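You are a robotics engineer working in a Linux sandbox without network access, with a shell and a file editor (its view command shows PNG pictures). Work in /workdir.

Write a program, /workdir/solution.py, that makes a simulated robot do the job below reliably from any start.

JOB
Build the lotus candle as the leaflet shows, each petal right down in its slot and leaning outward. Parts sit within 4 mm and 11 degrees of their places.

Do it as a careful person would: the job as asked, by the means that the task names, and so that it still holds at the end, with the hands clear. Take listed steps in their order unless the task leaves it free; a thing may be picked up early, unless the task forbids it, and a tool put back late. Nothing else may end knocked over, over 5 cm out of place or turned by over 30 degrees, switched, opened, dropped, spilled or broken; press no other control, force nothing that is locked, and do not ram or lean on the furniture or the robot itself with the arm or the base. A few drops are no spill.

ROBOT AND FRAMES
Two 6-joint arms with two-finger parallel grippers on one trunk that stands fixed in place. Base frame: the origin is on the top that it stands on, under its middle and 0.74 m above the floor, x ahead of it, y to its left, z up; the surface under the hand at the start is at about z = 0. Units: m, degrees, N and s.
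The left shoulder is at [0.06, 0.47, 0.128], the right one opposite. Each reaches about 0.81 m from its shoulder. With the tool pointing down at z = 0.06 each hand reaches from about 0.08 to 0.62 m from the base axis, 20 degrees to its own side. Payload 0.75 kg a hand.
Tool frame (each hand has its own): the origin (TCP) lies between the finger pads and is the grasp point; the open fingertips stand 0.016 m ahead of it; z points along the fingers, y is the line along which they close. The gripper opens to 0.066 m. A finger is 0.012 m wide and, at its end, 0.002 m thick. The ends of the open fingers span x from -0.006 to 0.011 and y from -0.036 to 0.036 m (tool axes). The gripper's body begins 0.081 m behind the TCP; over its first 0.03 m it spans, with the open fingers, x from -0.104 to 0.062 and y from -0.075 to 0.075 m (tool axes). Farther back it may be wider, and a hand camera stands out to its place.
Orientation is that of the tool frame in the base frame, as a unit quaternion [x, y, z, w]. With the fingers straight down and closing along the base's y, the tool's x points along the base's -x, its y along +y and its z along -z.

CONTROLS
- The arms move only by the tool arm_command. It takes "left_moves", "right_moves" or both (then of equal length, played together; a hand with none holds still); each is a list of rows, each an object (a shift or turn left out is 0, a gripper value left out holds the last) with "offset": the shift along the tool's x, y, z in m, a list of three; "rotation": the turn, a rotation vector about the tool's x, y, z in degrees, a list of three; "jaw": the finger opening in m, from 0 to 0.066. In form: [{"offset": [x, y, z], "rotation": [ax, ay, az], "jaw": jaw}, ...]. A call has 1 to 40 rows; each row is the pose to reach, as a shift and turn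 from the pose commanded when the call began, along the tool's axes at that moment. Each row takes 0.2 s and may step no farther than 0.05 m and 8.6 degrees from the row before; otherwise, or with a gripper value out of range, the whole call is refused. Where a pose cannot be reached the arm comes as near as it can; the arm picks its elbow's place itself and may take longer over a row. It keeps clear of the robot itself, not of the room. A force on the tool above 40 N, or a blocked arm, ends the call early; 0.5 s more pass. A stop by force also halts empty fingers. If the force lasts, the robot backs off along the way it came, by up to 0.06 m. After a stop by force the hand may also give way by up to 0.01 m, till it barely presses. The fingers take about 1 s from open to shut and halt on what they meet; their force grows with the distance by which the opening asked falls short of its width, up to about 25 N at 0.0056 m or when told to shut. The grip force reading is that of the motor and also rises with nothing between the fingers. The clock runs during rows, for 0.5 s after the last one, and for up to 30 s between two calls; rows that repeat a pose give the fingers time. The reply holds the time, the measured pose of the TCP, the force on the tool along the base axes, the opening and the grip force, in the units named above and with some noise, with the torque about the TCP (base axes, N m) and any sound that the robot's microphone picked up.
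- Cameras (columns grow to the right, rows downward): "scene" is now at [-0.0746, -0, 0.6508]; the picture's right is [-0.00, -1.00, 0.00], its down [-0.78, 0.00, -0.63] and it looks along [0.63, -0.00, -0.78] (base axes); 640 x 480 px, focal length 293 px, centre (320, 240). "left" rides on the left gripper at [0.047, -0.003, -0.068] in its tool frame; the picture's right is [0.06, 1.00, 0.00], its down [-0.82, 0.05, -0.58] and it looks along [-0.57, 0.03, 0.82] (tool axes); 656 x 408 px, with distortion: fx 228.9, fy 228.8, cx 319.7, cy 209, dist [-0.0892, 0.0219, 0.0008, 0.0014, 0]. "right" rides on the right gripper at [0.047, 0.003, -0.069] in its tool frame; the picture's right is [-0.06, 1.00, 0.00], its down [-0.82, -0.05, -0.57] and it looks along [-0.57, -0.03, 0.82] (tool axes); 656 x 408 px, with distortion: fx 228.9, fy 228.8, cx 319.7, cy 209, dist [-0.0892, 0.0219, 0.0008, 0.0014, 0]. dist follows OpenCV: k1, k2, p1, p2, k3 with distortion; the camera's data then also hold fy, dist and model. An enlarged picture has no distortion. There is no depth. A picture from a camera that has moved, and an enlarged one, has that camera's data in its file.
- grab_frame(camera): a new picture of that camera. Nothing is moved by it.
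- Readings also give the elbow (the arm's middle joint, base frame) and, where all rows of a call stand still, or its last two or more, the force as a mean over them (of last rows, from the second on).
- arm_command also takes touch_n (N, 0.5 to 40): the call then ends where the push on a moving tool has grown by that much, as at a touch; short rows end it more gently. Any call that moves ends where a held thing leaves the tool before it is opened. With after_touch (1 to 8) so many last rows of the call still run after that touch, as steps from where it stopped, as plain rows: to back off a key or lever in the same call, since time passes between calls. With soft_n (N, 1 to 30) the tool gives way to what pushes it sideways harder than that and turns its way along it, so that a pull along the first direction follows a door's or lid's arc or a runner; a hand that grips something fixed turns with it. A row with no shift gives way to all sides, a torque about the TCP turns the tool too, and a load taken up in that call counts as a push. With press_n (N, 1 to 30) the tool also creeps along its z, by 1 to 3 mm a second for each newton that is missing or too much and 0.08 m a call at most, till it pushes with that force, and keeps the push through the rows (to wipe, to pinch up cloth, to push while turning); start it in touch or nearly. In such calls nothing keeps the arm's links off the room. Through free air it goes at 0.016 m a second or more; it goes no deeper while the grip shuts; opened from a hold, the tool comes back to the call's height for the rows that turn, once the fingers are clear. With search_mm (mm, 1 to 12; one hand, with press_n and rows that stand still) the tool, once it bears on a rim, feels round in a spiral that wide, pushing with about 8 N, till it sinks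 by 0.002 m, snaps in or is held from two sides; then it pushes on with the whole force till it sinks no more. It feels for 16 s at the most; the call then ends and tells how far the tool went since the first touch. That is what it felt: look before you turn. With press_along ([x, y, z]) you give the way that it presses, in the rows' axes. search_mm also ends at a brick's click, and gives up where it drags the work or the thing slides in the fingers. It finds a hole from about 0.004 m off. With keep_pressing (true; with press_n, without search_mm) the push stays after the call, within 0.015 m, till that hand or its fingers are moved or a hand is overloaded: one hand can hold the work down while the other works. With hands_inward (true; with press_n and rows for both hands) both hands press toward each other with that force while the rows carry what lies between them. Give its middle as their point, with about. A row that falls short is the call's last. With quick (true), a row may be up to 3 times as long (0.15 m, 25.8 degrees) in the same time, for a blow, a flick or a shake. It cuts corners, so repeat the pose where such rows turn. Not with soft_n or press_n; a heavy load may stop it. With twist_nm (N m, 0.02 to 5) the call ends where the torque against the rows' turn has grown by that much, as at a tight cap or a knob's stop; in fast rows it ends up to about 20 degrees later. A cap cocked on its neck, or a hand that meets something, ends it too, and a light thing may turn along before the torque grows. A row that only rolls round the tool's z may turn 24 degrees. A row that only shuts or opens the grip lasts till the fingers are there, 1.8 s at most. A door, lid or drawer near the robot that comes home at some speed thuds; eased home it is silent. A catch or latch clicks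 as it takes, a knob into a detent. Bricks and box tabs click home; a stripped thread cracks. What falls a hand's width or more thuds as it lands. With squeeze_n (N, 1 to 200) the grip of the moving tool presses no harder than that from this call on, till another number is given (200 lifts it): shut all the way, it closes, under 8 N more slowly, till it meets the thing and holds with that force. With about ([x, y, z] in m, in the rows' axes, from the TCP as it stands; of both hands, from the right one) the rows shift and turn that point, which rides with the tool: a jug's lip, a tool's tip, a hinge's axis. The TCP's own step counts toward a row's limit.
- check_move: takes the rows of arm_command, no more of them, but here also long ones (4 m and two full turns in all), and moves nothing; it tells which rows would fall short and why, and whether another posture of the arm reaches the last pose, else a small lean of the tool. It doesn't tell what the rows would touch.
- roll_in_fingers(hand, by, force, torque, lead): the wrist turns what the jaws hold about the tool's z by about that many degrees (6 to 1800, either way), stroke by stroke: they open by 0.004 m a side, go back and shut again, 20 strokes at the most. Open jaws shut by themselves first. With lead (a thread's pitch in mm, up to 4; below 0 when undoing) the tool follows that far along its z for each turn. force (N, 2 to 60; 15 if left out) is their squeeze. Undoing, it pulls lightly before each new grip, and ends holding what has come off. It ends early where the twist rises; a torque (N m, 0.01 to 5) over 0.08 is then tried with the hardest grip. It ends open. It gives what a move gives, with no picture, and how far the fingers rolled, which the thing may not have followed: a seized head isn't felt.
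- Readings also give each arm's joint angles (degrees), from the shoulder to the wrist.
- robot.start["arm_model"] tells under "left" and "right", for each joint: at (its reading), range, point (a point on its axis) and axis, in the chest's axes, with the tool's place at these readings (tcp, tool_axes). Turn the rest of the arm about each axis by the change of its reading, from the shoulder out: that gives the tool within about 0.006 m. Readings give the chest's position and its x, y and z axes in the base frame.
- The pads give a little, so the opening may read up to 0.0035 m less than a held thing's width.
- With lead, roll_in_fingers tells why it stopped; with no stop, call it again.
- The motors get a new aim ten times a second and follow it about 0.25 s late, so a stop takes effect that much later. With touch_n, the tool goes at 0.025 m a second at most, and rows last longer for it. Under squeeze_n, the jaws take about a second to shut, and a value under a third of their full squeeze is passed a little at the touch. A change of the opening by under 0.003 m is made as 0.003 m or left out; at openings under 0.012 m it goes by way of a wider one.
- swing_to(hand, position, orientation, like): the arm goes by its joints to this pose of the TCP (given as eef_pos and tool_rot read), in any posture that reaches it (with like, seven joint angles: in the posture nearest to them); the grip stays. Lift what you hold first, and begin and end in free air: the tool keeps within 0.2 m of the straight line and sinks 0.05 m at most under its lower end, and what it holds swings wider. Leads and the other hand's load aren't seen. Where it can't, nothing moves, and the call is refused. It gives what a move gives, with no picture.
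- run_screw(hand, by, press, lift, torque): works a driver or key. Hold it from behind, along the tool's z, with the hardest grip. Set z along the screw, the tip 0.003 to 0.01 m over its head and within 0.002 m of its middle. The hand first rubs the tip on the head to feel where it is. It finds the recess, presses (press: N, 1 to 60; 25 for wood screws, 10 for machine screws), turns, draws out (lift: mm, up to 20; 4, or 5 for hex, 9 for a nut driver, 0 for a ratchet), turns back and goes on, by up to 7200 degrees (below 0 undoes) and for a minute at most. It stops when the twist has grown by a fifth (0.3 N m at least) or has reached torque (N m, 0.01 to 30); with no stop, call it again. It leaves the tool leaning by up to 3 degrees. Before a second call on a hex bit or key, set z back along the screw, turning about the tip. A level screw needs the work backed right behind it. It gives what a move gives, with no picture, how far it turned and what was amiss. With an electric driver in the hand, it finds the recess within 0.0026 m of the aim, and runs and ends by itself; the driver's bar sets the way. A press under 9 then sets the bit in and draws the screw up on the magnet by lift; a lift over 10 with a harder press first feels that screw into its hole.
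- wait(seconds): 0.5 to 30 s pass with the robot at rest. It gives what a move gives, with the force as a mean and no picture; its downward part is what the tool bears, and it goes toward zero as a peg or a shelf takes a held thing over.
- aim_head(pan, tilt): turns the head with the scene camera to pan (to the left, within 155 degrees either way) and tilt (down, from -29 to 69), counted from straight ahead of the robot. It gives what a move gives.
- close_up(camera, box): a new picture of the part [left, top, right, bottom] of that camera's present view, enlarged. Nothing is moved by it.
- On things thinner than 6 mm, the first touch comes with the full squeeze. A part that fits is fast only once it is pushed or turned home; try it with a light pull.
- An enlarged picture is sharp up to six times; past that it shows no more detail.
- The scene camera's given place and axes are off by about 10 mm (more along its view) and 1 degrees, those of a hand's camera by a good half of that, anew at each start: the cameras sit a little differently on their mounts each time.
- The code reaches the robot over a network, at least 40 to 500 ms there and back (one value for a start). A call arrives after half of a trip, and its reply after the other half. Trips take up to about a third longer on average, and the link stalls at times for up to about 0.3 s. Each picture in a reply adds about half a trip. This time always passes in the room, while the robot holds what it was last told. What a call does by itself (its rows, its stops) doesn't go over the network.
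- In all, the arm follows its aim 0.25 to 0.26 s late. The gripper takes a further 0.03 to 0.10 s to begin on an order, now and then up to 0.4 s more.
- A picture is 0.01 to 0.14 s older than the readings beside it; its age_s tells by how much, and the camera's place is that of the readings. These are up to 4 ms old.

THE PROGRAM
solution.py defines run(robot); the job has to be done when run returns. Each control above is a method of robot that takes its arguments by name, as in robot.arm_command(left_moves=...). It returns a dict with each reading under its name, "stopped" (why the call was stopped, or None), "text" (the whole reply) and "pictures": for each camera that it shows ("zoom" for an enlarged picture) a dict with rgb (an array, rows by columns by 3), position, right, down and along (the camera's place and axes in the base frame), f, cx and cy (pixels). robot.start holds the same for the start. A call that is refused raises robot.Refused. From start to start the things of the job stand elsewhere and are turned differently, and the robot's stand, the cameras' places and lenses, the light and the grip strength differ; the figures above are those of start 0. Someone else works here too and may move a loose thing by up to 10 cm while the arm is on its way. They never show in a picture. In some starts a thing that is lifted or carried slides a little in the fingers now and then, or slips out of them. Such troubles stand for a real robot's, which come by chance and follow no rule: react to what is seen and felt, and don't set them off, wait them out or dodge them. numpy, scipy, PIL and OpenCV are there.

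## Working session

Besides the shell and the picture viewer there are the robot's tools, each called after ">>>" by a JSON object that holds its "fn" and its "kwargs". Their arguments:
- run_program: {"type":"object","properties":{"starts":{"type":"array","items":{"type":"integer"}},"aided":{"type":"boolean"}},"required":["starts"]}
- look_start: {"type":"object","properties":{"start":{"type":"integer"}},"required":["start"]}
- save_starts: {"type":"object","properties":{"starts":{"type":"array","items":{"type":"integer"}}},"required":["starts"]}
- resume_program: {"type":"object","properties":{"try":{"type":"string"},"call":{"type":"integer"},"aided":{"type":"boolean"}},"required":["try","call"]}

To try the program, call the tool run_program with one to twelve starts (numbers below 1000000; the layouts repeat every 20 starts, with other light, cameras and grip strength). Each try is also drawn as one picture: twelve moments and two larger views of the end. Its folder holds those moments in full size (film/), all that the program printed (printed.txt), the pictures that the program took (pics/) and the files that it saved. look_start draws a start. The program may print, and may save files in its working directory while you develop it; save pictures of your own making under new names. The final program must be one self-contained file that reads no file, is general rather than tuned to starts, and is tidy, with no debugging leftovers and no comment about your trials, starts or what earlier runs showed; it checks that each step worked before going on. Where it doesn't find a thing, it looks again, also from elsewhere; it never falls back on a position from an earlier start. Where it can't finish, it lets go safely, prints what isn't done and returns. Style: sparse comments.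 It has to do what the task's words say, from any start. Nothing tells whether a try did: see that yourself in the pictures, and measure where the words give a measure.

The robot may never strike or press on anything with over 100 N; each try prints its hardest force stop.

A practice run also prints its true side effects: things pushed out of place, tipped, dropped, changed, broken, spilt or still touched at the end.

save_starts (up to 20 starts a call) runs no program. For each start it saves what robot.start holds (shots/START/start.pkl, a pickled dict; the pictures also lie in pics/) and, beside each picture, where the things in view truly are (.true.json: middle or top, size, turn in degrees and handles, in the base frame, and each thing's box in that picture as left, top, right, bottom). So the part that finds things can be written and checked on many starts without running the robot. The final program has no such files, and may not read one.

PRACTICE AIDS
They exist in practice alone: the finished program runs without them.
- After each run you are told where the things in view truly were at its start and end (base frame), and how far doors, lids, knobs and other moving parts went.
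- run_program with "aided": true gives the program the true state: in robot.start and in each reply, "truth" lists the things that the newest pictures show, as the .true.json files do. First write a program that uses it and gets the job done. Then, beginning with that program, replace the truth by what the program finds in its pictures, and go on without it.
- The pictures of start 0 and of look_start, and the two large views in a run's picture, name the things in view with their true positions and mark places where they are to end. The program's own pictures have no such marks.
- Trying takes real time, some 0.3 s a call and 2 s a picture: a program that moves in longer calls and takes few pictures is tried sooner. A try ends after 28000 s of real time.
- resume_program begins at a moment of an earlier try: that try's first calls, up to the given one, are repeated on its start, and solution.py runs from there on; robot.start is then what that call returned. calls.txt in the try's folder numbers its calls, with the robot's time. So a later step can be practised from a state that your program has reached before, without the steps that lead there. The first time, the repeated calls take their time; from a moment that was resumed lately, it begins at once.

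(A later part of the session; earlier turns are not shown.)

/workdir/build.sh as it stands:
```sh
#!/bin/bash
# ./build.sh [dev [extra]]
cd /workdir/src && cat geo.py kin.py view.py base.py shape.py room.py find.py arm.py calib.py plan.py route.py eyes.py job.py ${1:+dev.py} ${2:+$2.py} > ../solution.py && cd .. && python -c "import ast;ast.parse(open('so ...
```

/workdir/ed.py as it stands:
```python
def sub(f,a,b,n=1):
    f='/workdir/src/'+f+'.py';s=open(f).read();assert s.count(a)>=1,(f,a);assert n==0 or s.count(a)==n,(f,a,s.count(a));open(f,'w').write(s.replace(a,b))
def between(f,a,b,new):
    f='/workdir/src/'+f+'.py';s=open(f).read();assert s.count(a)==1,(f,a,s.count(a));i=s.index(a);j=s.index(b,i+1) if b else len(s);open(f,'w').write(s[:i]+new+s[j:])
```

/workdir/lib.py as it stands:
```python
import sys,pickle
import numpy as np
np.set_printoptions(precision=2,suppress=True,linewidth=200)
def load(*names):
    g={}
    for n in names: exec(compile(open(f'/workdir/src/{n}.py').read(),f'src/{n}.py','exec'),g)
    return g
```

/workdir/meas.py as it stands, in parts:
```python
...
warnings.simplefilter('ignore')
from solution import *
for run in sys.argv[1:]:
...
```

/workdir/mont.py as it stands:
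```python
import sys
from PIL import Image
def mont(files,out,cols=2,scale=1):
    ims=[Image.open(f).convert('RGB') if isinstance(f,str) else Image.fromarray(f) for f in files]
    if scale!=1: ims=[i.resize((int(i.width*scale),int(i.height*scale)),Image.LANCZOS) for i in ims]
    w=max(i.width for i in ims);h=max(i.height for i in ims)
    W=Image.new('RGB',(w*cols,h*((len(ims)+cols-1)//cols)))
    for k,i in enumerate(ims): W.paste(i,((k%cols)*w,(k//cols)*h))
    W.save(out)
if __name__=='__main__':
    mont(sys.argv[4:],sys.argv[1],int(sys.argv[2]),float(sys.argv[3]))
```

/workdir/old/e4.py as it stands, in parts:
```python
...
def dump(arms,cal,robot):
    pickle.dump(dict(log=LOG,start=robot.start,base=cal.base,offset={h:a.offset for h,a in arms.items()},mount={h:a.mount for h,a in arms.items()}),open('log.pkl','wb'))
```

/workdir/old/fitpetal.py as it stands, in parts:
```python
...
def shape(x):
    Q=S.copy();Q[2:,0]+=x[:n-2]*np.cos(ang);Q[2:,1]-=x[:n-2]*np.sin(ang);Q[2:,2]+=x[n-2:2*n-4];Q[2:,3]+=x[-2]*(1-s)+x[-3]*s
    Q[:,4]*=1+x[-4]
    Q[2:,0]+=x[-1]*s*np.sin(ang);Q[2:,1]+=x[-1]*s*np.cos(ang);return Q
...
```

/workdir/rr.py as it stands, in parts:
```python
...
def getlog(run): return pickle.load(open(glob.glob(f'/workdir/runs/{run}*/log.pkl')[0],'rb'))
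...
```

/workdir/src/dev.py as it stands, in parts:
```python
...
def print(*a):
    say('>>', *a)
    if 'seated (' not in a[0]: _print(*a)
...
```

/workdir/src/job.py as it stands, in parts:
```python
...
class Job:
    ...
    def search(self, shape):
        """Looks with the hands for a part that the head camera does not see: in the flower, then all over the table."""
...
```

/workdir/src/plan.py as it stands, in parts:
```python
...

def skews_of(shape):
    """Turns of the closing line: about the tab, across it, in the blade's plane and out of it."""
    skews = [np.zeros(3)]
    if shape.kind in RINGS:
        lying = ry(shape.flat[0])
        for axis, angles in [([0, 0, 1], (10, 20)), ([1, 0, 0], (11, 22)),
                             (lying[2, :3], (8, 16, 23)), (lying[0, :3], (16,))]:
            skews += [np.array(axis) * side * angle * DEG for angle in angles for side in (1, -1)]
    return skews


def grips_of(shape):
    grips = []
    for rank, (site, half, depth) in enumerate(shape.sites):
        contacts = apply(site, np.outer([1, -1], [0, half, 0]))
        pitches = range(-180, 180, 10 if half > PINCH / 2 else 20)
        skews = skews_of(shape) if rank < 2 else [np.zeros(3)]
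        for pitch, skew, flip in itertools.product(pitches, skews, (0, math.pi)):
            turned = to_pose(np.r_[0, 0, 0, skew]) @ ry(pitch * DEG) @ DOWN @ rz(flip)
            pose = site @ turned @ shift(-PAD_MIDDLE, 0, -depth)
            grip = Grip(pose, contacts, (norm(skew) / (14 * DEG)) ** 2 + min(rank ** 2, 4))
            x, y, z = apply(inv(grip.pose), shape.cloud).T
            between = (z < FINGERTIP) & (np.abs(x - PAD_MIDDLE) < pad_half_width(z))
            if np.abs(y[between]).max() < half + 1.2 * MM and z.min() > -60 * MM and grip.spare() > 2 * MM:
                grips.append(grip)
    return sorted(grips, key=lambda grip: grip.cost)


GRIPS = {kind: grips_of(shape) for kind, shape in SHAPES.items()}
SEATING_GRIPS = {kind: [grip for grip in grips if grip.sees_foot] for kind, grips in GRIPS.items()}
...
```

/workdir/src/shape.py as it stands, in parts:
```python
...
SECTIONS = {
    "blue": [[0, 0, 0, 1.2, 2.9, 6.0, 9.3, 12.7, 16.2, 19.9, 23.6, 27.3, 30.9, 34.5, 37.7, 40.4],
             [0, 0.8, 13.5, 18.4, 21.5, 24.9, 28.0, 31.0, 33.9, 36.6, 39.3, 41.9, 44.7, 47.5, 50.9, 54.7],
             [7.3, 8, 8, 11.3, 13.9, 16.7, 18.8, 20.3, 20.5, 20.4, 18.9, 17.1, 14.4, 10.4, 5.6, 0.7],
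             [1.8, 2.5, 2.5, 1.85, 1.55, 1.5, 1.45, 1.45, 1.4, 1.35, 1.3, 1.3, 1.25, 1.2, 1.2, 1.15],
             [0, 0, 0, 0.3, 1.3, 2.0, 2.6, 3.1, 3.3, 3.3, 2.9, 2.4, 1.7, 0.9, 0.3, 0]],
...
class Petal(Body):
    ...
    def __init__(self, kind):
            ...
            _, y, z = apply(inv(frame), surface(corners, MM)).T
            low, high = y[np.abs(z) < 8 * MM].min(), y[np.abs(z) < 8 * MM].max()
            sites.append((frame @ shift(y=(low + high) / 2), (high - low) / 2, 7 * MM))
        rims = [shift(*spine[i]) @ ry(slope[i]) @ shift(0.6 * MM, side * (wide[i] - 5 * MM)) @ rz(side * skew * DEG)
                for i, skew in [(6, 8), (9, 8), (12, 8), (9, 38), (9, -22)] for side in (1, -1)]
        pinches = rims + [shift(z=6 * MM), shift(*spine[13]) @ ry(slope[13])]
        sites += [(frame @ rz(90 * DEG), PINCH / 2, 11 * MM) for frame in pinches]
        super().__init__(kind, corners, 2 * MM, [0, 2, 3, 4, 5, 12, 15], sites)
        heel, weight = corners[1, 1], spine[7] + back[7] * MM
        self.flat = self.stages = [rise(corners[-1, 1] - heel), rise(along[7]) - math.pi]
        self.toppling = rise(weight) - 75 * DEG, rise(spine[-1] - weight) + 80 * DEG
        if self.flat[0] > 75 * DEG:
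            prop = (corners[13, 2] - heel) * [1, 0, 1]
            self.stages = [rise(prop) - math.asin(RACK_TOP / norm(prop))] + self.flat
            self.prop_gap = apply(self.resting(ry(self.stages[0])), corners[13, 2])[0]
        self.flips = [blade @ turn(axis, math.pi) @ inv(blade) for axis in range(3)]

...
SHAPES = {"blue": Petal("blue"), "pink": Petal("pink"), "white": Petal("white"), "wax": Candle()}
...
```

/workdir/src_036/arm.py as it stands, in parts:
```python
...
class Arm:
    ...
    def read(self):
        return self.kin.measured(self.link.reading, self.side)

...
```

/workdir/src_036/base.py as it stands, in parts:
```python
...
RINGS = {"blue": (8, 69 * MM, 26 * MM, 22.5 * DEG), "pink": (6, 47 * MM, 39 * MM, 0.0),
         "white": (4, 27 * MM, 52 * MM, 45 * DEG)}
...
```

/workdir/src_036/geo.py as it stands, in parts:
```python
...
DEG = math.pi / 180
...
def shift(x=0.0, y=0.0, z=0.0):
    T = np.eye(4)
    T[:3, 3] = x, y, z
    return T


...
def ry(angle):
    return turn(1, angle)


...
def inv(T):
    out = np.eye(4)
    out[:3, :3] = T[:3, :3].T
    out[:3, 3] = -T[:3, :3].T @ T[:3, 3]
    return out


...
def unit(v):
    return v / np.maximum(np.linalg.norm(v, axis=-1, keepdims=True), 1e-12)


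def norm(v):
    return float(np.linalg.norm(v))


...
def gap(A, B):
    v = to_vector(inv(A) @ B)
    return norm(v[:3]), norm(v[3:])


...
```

```bash
cd /workdir && sed -i 's/^from solution import \*/import rr;globals().update({k:v for k,v in vars(rr).items() if k[0]!="_"})/' meas.py && cat > t54.py <<'EOF'
from rr import *
import re
rows=[]
for f in sorted(glob.glob('/workdir/runs/0*/dev.txt')):
    run=f.split('/')[-2]
    if int(run[:3])<21 or not os.path.exists(f[:-7]+'log.pkl'): continue
    L=open(f).read().split('\n');d=None
    for i,l in enumerate(L):
        m=re.search(r"plan \d+s (?:w(\d+) )?(\w+) (\w) (\[.*\])->\('(blue|pink|white)', (\d)\) p(-?\d+) k([\d.]+) c([\d.]+)",l)
        if not m: continue
        seg=[]
        for x in L[i+1:i+40]:
            if ' plan ' in x or 'DROP' in x: break
            seg.append(x)
        j=[k for k,x in enumerate(seg) if 'jaw 0.0 ->' in x]
        if not j: continue
        vs=[]
        for x in seg[j[0]:]:
            mm=re.search(r' v(\d+) part',x)
            if mm and int(mm[1]) not in vs: vs.append(int(mm[1]))
            if 'left the tool' in x: vs.append(None);break
            if len(vs)==2: break
        if len(vs)<2 or vs[0] is None: continue
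        d=d or getlog(run);sp=SHAPES[m[5]]
        def grip(n):
            e=d['log'][n];return inv(e['fits'][-1][1])@e['tool']
        G=grip(vs[0]);x_,z_=np.array(SECTIONS[m[5]])[:2];al=unit(np.array([x_[9]-x_[7],0,z_[9]-z_[7]]));nr=al[::-1]*[1,0,-1]
        y=G[:3,1]*np.sign(G[1,1]);inp,out=abs(y@al)/DEG,abs(y@nr)/DEG
        if vs[1] is None: rows.append((m[5],float(m[8]),inp,out,99,99,run));continue
        C=shift(*sp.middle);a,b=gap(inv(G)@C,inv(grip(vs[1]))@C)
        rows.append((m[5],float(m[8]),inp,out,a*1e3,b/DEG,run))
pickle.dump(rows,open('v/t54.pkl','wb'))
for k in sorted({(r[1],r[0]) for r in rows}):
    for big in (0,1):
        R_=np.array([r[2:6] for r in rows if (r[1],r[0])==k and (r[3]>r[2]+2)==big*(k[0]>0) and (k[0]>0 or not big)] if k[0]>0 else [r[2:6] for r in rows if (r[1],r[0])==k and not big])
        if len(R_): print(k,len(R_),'in %.1f out %.1f'%tuple(np.median(R_[:,:2],0)),'drops',int((R_[:,2]==99).sum()),'slid>3deg',int(((R_[:,3]>3)&(R_[:,3]<99)).sum()),'med %.2f'%np.median(R_[:,3]))
print([(r[0],r[1],round(r[2]),round(r[3]),r[6][:3]+r[6][9:]) for r in rows if r[4]==99])
EOF
sed -i '1a import os' t54.py; time python t54.py; python meas.py 040 041
```

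```text
222 0.60 wh 0.4mm 1° (1.00) | wh 1.1mm 1° (1.00) | wh 0.8mm 1° (1.00) | wh 1.0mm 0° (0.98) | wa 2.0mm 1° (1.00)
236 0.62 wh 0.3mm 1° (0.96) | wh 0.9mm 2° (1.00) | wh 1.3mm 1° (0.96) | wh 1.2mm 1° (0.98) | wa 1.8mm 1° (0.94)
237 0.54 wh 1.3mm 2° (0.96) | wh 1.0mm 1° (1.00) | wh 0.8mm 1° (0.86) | wh 1.9mm 2° (0.89) | wa 2.5mm 1° (0.98)
238 0.60 wh 0.7mm 1° (1.00) | wh 0.6mm 1° (1.00) | wh 0.9mm 1° (0.81) | wh 0.9mm 1° (1.00) | wa 1.6mm 0° (0.91)
231 0.64 wh 0.5mm 1° (0.98) | wh 0.7mm 1° (0.98) | wh 0.6mm 1° (0.73) | wh 0.2mm 0° (1.00) | wa 2.6mm 1° (0.98)
256 0.57 wh 0.7mm 1° (1.00) | wh 0.9mm 1° (1.00) | wh 1.3mm 1° (0.90) | wh 1.9mm 2° (0.93) | wa 2.5mm 1° (0.96)
257 0.54 wh 0.5mm 1° (0.98) | wh 0.7mm 1° (1.00) | wh 0.9mm 2° (0.95) | wh 1.7mm 3° (0.96) | wa 2.3mm 1° (0.98)Traceback (most recent call last):
  File "/workdir/t54.py", line 28, in <module>
    G=grip(vs[0]);x_,z_=np.array(SECTIONS[m[5]])[:2];al=unit(np.array([x_[9]-x_[7],0,z_[9]-z_[7]]));nr=al[::-1]*[1,0,-1]
  File "/workdir/t54.py", line 27, in grip
    e=d['log'][n];return inv(e['fits'][-1][1])@e['tool']
                             ~~~~~~~~~^^^^
IndexError: list index out of range

real	0m2.955s
user	0m2.853s
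sys	0m0.164s
```

```bash
cd /workdir && sed -i "s/        d=d or getlog(run);sp=SHAPES\[m\[5\]\]/        d=d or getlog(run);sp=SHAPES[m[5]]\n        if any(n is not None and (not d['log'][n]['fits'] or 'tool' not in d['log'][n]) for n in vs): continue/" t54.py && python t54.py
```

```text
(0.0, 'blue') 605 in 0.3 out 0.4 drops 0 slid>3deg 59 med 0.51
(0.0, 'pink') 545 in 0.3 out 0.4 drops 2 slid>3deg 53 med 0.50
(0.0, 'white') 191 in 0.3 out 0.3 drops 0 slid>3deg 27 med 0.35
(0.3, 'blue') 206 in 7.8 out 2.3 drops 0 slid>3deg 30 med 0.59
(0.3, 'pink') 29 in 7.8 out 1.4 drops 0 slid>3deg 0 med 0.33
(0.3, 'white') 26 in 7.9 out 0.6 drops 0 slid>3deg 3 med 0.29
(0.5, 'blue') 23 in 8.1 out 5.4 drops 0 slid>3deg 1 med 0.86
(0.5, 'pink') 25 in 6.2 out 7.6 drops 0 slid>3deg 1 med 0.72
(0.5, 'pink') 66 in 5.5 out 8.5 drops 1 slid>3deg 0 med 0.74
(0.5, 'white') 22 in 2.6 out 9.8 drops 2 slid>3deg 4 med 0.43
(0.6, 'blue') 51 in 6.7 out 8.2 drops 1 slid>3deg 7 med 0.95
(0.6, 'blue') 39 in 6.3 out 9.6 drops 2 slid>3deg 7 med 1.15
(0.6, 'pink') 1 in 9.5 out 7.4 drops 0 slid>3deg 0 med 0.50
(0.6, 'white') 133 in 10.6 out 2.4 drops 0 slid>3deg 18 med 0.38
(0.6, 'white') 1 in 0.2 out 2.7 drops 0 slid>3deg 0 med 0.28
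(1.3, 'blue') 1 in 16.2 out 4.7 drops 0 slid>3deg 0 med 0.37
(1.3, 'blue') 18 in 4.7 out 14.4 drops 0 slid>3deg 2 med 0.62
(1.3, 'pink') 3 in 15.4 out 3.9 drops 0 slid>3deg 0 med 0.36
(1.3, 'white') 6 in 16.3 out 1.7 drops 0 slid>3deg 0 med 0.55
(1.3, 'white') 1 in 1.1 out 15.3 drops 0 slid>3deg 0 med 0.35
(4.0, 'blue') 2 in 0.2 out 0.3 drops 0 slid>3deg 0 med 0.24
(4.0, 'white') 16 in 0.3 out 0.3 drops 0 slid>3deg 0 med 0.37
[('pink', 0.0, 0, 0, '02432'), ('white', 0.5, 2, 9, '02865'), ('pink', 0.5, 5, 9, '02867'), ('blue', 0.6, 7, 8, '02876'), ('pink', 0.0, 0, 0, '03379'), ('white', 0.5, 2, 10, '038203'), ('blue', 0.6, 4, 12, '040237'), ('blue', 0.6, 7, 10, '041256')]
```

```bash
cd /workdir && cp -r src src_041 && python - <<'EOF'
from ed import *
between('plan','def skews_of(shape):','def grips_of(','''def skews_of(shape):
    """Turns of the closing line with their costs; only friction holds against a turn out of the blade's plane."""
    skews = [(np.zeros(3), 0.0)]
    if shape.kind in RINGS:
        lying = ry(shape.flat[0])
        for axis, angles in [([0, 0, 1], (5, 10, 20)), ([1, 0, 0], (6, 11, 22)),
                             (lying[2, :3], (8, 16, 23)), (lying[0, :3], (16,))]:
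            for skew in np.outer(angles + tuple(-angle for angle in angles), axis):
                skews.append((skew * DEG, (norm(skew) / 14) ** 2 + min((skew @ shape.lengthwise / 7.5) ** 2, 2.0)))
    return skews


''')
sub('plan','''        skews = skews_of(shape) if rank < 2 else [np.zeros(3)]
        for pitch, skew, flip in itertools.product(pitches, skews, (0, math.pi)):
''','''        skews = skews_of(shape)[:None if rank < 2 else 1]
        for pitch, (skew, cost), flip in itertools.product(pitches, skews, (0, math.pi)):
''')
sub('plan','(norm(skew) / (14 * DEG)) ** 2 + min(rank ** 2, 4))','cost + min(rank ** 2, 4))')
sub('shape','''        heel, weight = corners[1, 1]''','''        self.lengthwise = along[8]
        heel, weight = corners[1, 1]''')
EOF
sed -i "s/tag='' if sk<1 else .*/tag='' if sk<1 else 'i%.0fo%.0f'%(abs(ax@p.shape.lengthwise)\/DEG,abs(ax@np.cross(p.shape.lengthwise,[0,1,0]))\/DEG)/" t53.py
python - <<'EOF'
from rr import *
for k in ('blue','pink','white'): print(k,len(GRIPS[k]),len(SEATING_GRIPS[k]),[round(c,2) for s,c in skews_of(SHAPES[k])[1:] if s.sum()>0])
EOF
time python t53.py 2
```

```text
blue 2078 129 [np.float64(0.3), np.float64(1.18), 4.04, np.float64(0.58), np.float64(1.96), 4.47, np.float64(0.41), np.float64(1.65), np.float64(3.41), 3.31]
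pink 2258 149 [np.float64(0.44), np.float64(1.78), 4.04, np.float64(0.37), np.float64(1.24), 4.47, np.float64(0.37), np.float64(1.48), np.float64(3.05), 3.31]
white 2406 155 [np.float64(0.55), np.float64(2.18), 4.04, np.float64(0.22), np.float64(0.74), np.float64(2.98), np.float64(0.34), np.float64(1.35), np.float64(2.79), 3.31]
Still running in the background as job /tmp/bash_jobs.1000/2a4bfb3cefa9 (pid 14020).
```

```bash
cat /tmp/bash_jobs.1000/2a4bfb3cefa9/stdout /tmp/bash_jobs.1000/2a4bfb3cefa9/stderr
```

```text
blue 2078 129 [np.float64(0.3), np.float64(1.18), 4.04, np.float64(0.58), np.float64(1.96), 4.47, np.float64(0.41), np.float64(1.65), np.float64(3.41), 3.31]
pink 2258 149 [np.float64(0.44), np.float64(1.78), 4.04, np.float64(0.37), np.float64(1.24), 4.47, np.float64(0.37), np.float64(1.48), np.float64(3.05), 3.31]
white 2406 155 [np.float64(0.55), np.float64(2.18), 4.04, np.float64(0.22), np.float64(0.74), np.float64(2.98), np.float64(0.34), np.float64(1.35), np.float64(2.79), 3.31]
start80 14s b3L:i8o2 p4R:i3o4 w3R:i6o1 w0R:i8o1 w1R:i8o1 | 2301
start202 138s b2R:i8o2 b4R:i8o2 b0R:i4o5 b5R:i4o3 b~L p~L:i5o3 w2R:i11o3 w3R:i11o3 w0R:i11o3 | 2301
start204 142s b1L:i4o3 b~L:i8o2 w3R:i1o5 | 2301
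start86 65s p4R:i5o8 w3R:i11o3 w2R:i11o3 w1R:i11o3 w0R:i2o16 | 3210
start88 121s b2R:i8o2 b~L p4R:i3o4 w3R:i16o2 w1R:i16o2 | 0312
start210 137s b2R:i8o2 b4R:i4o5 b~L p5L:i5o3 p4L:i11o17 | 1032
start212 112s b2R:i8o2 b4R:i8o2 b0R:i8o2 b~L:i8o2 p2R:i3o4 p4R:i3o4 w1R:i16o2 w3R:i6o1 | 0132
start215 132s b4R:i8o2 b0R:i8o2 b5R:i8o2 p~L p~L w3R:i11o3 w2R:i6o1 | 0321
start217 156s b2R:i8o2 b~L b1R:i8o2 b~L b~L p4R:i3o4 w2R:i11o3 w1R:i6o1 w3R:i16o2 | 2130
start79 215s b2R:i8o2 b5L:i4o5 b~L p2R:i3o4 p~L p~L w1R:i11o3 w3R:i11o3 | 0132
[('L', 37), ('L:i11o17', 1), ('L:i4o3', 1), ('L:i4o5', 1), ('L:i5o3', 2), ('L:i8o2', 3), ('R', 104), ('R:i11o3', 10), ('R:i16o2', 4), ('R:i1o5', 1), ('R:i2o16', 1), ('R:i3o4', 6), ('R:i4o3', 1), ('R:i4o5', 2), ('R:i5o8', 1), ('R:i6o1', 4), ('R:i8o1', 2), ('R:i8o2', 13), ('relay', 14)]

real	11m35.951s
user	20m26.601s
sys	0m6.424s
```

```bash
cd /workdir && python - <<'EOF'
from ed import *
sub('plan','min((skew @ shape.lengthwise / 7.5) ** 2, 2.0)))','(skew @ shape.lengthwise / 7.5) ** 2))')
EOF
./build.sh dev x1
```

```text
2846 solution.py
```

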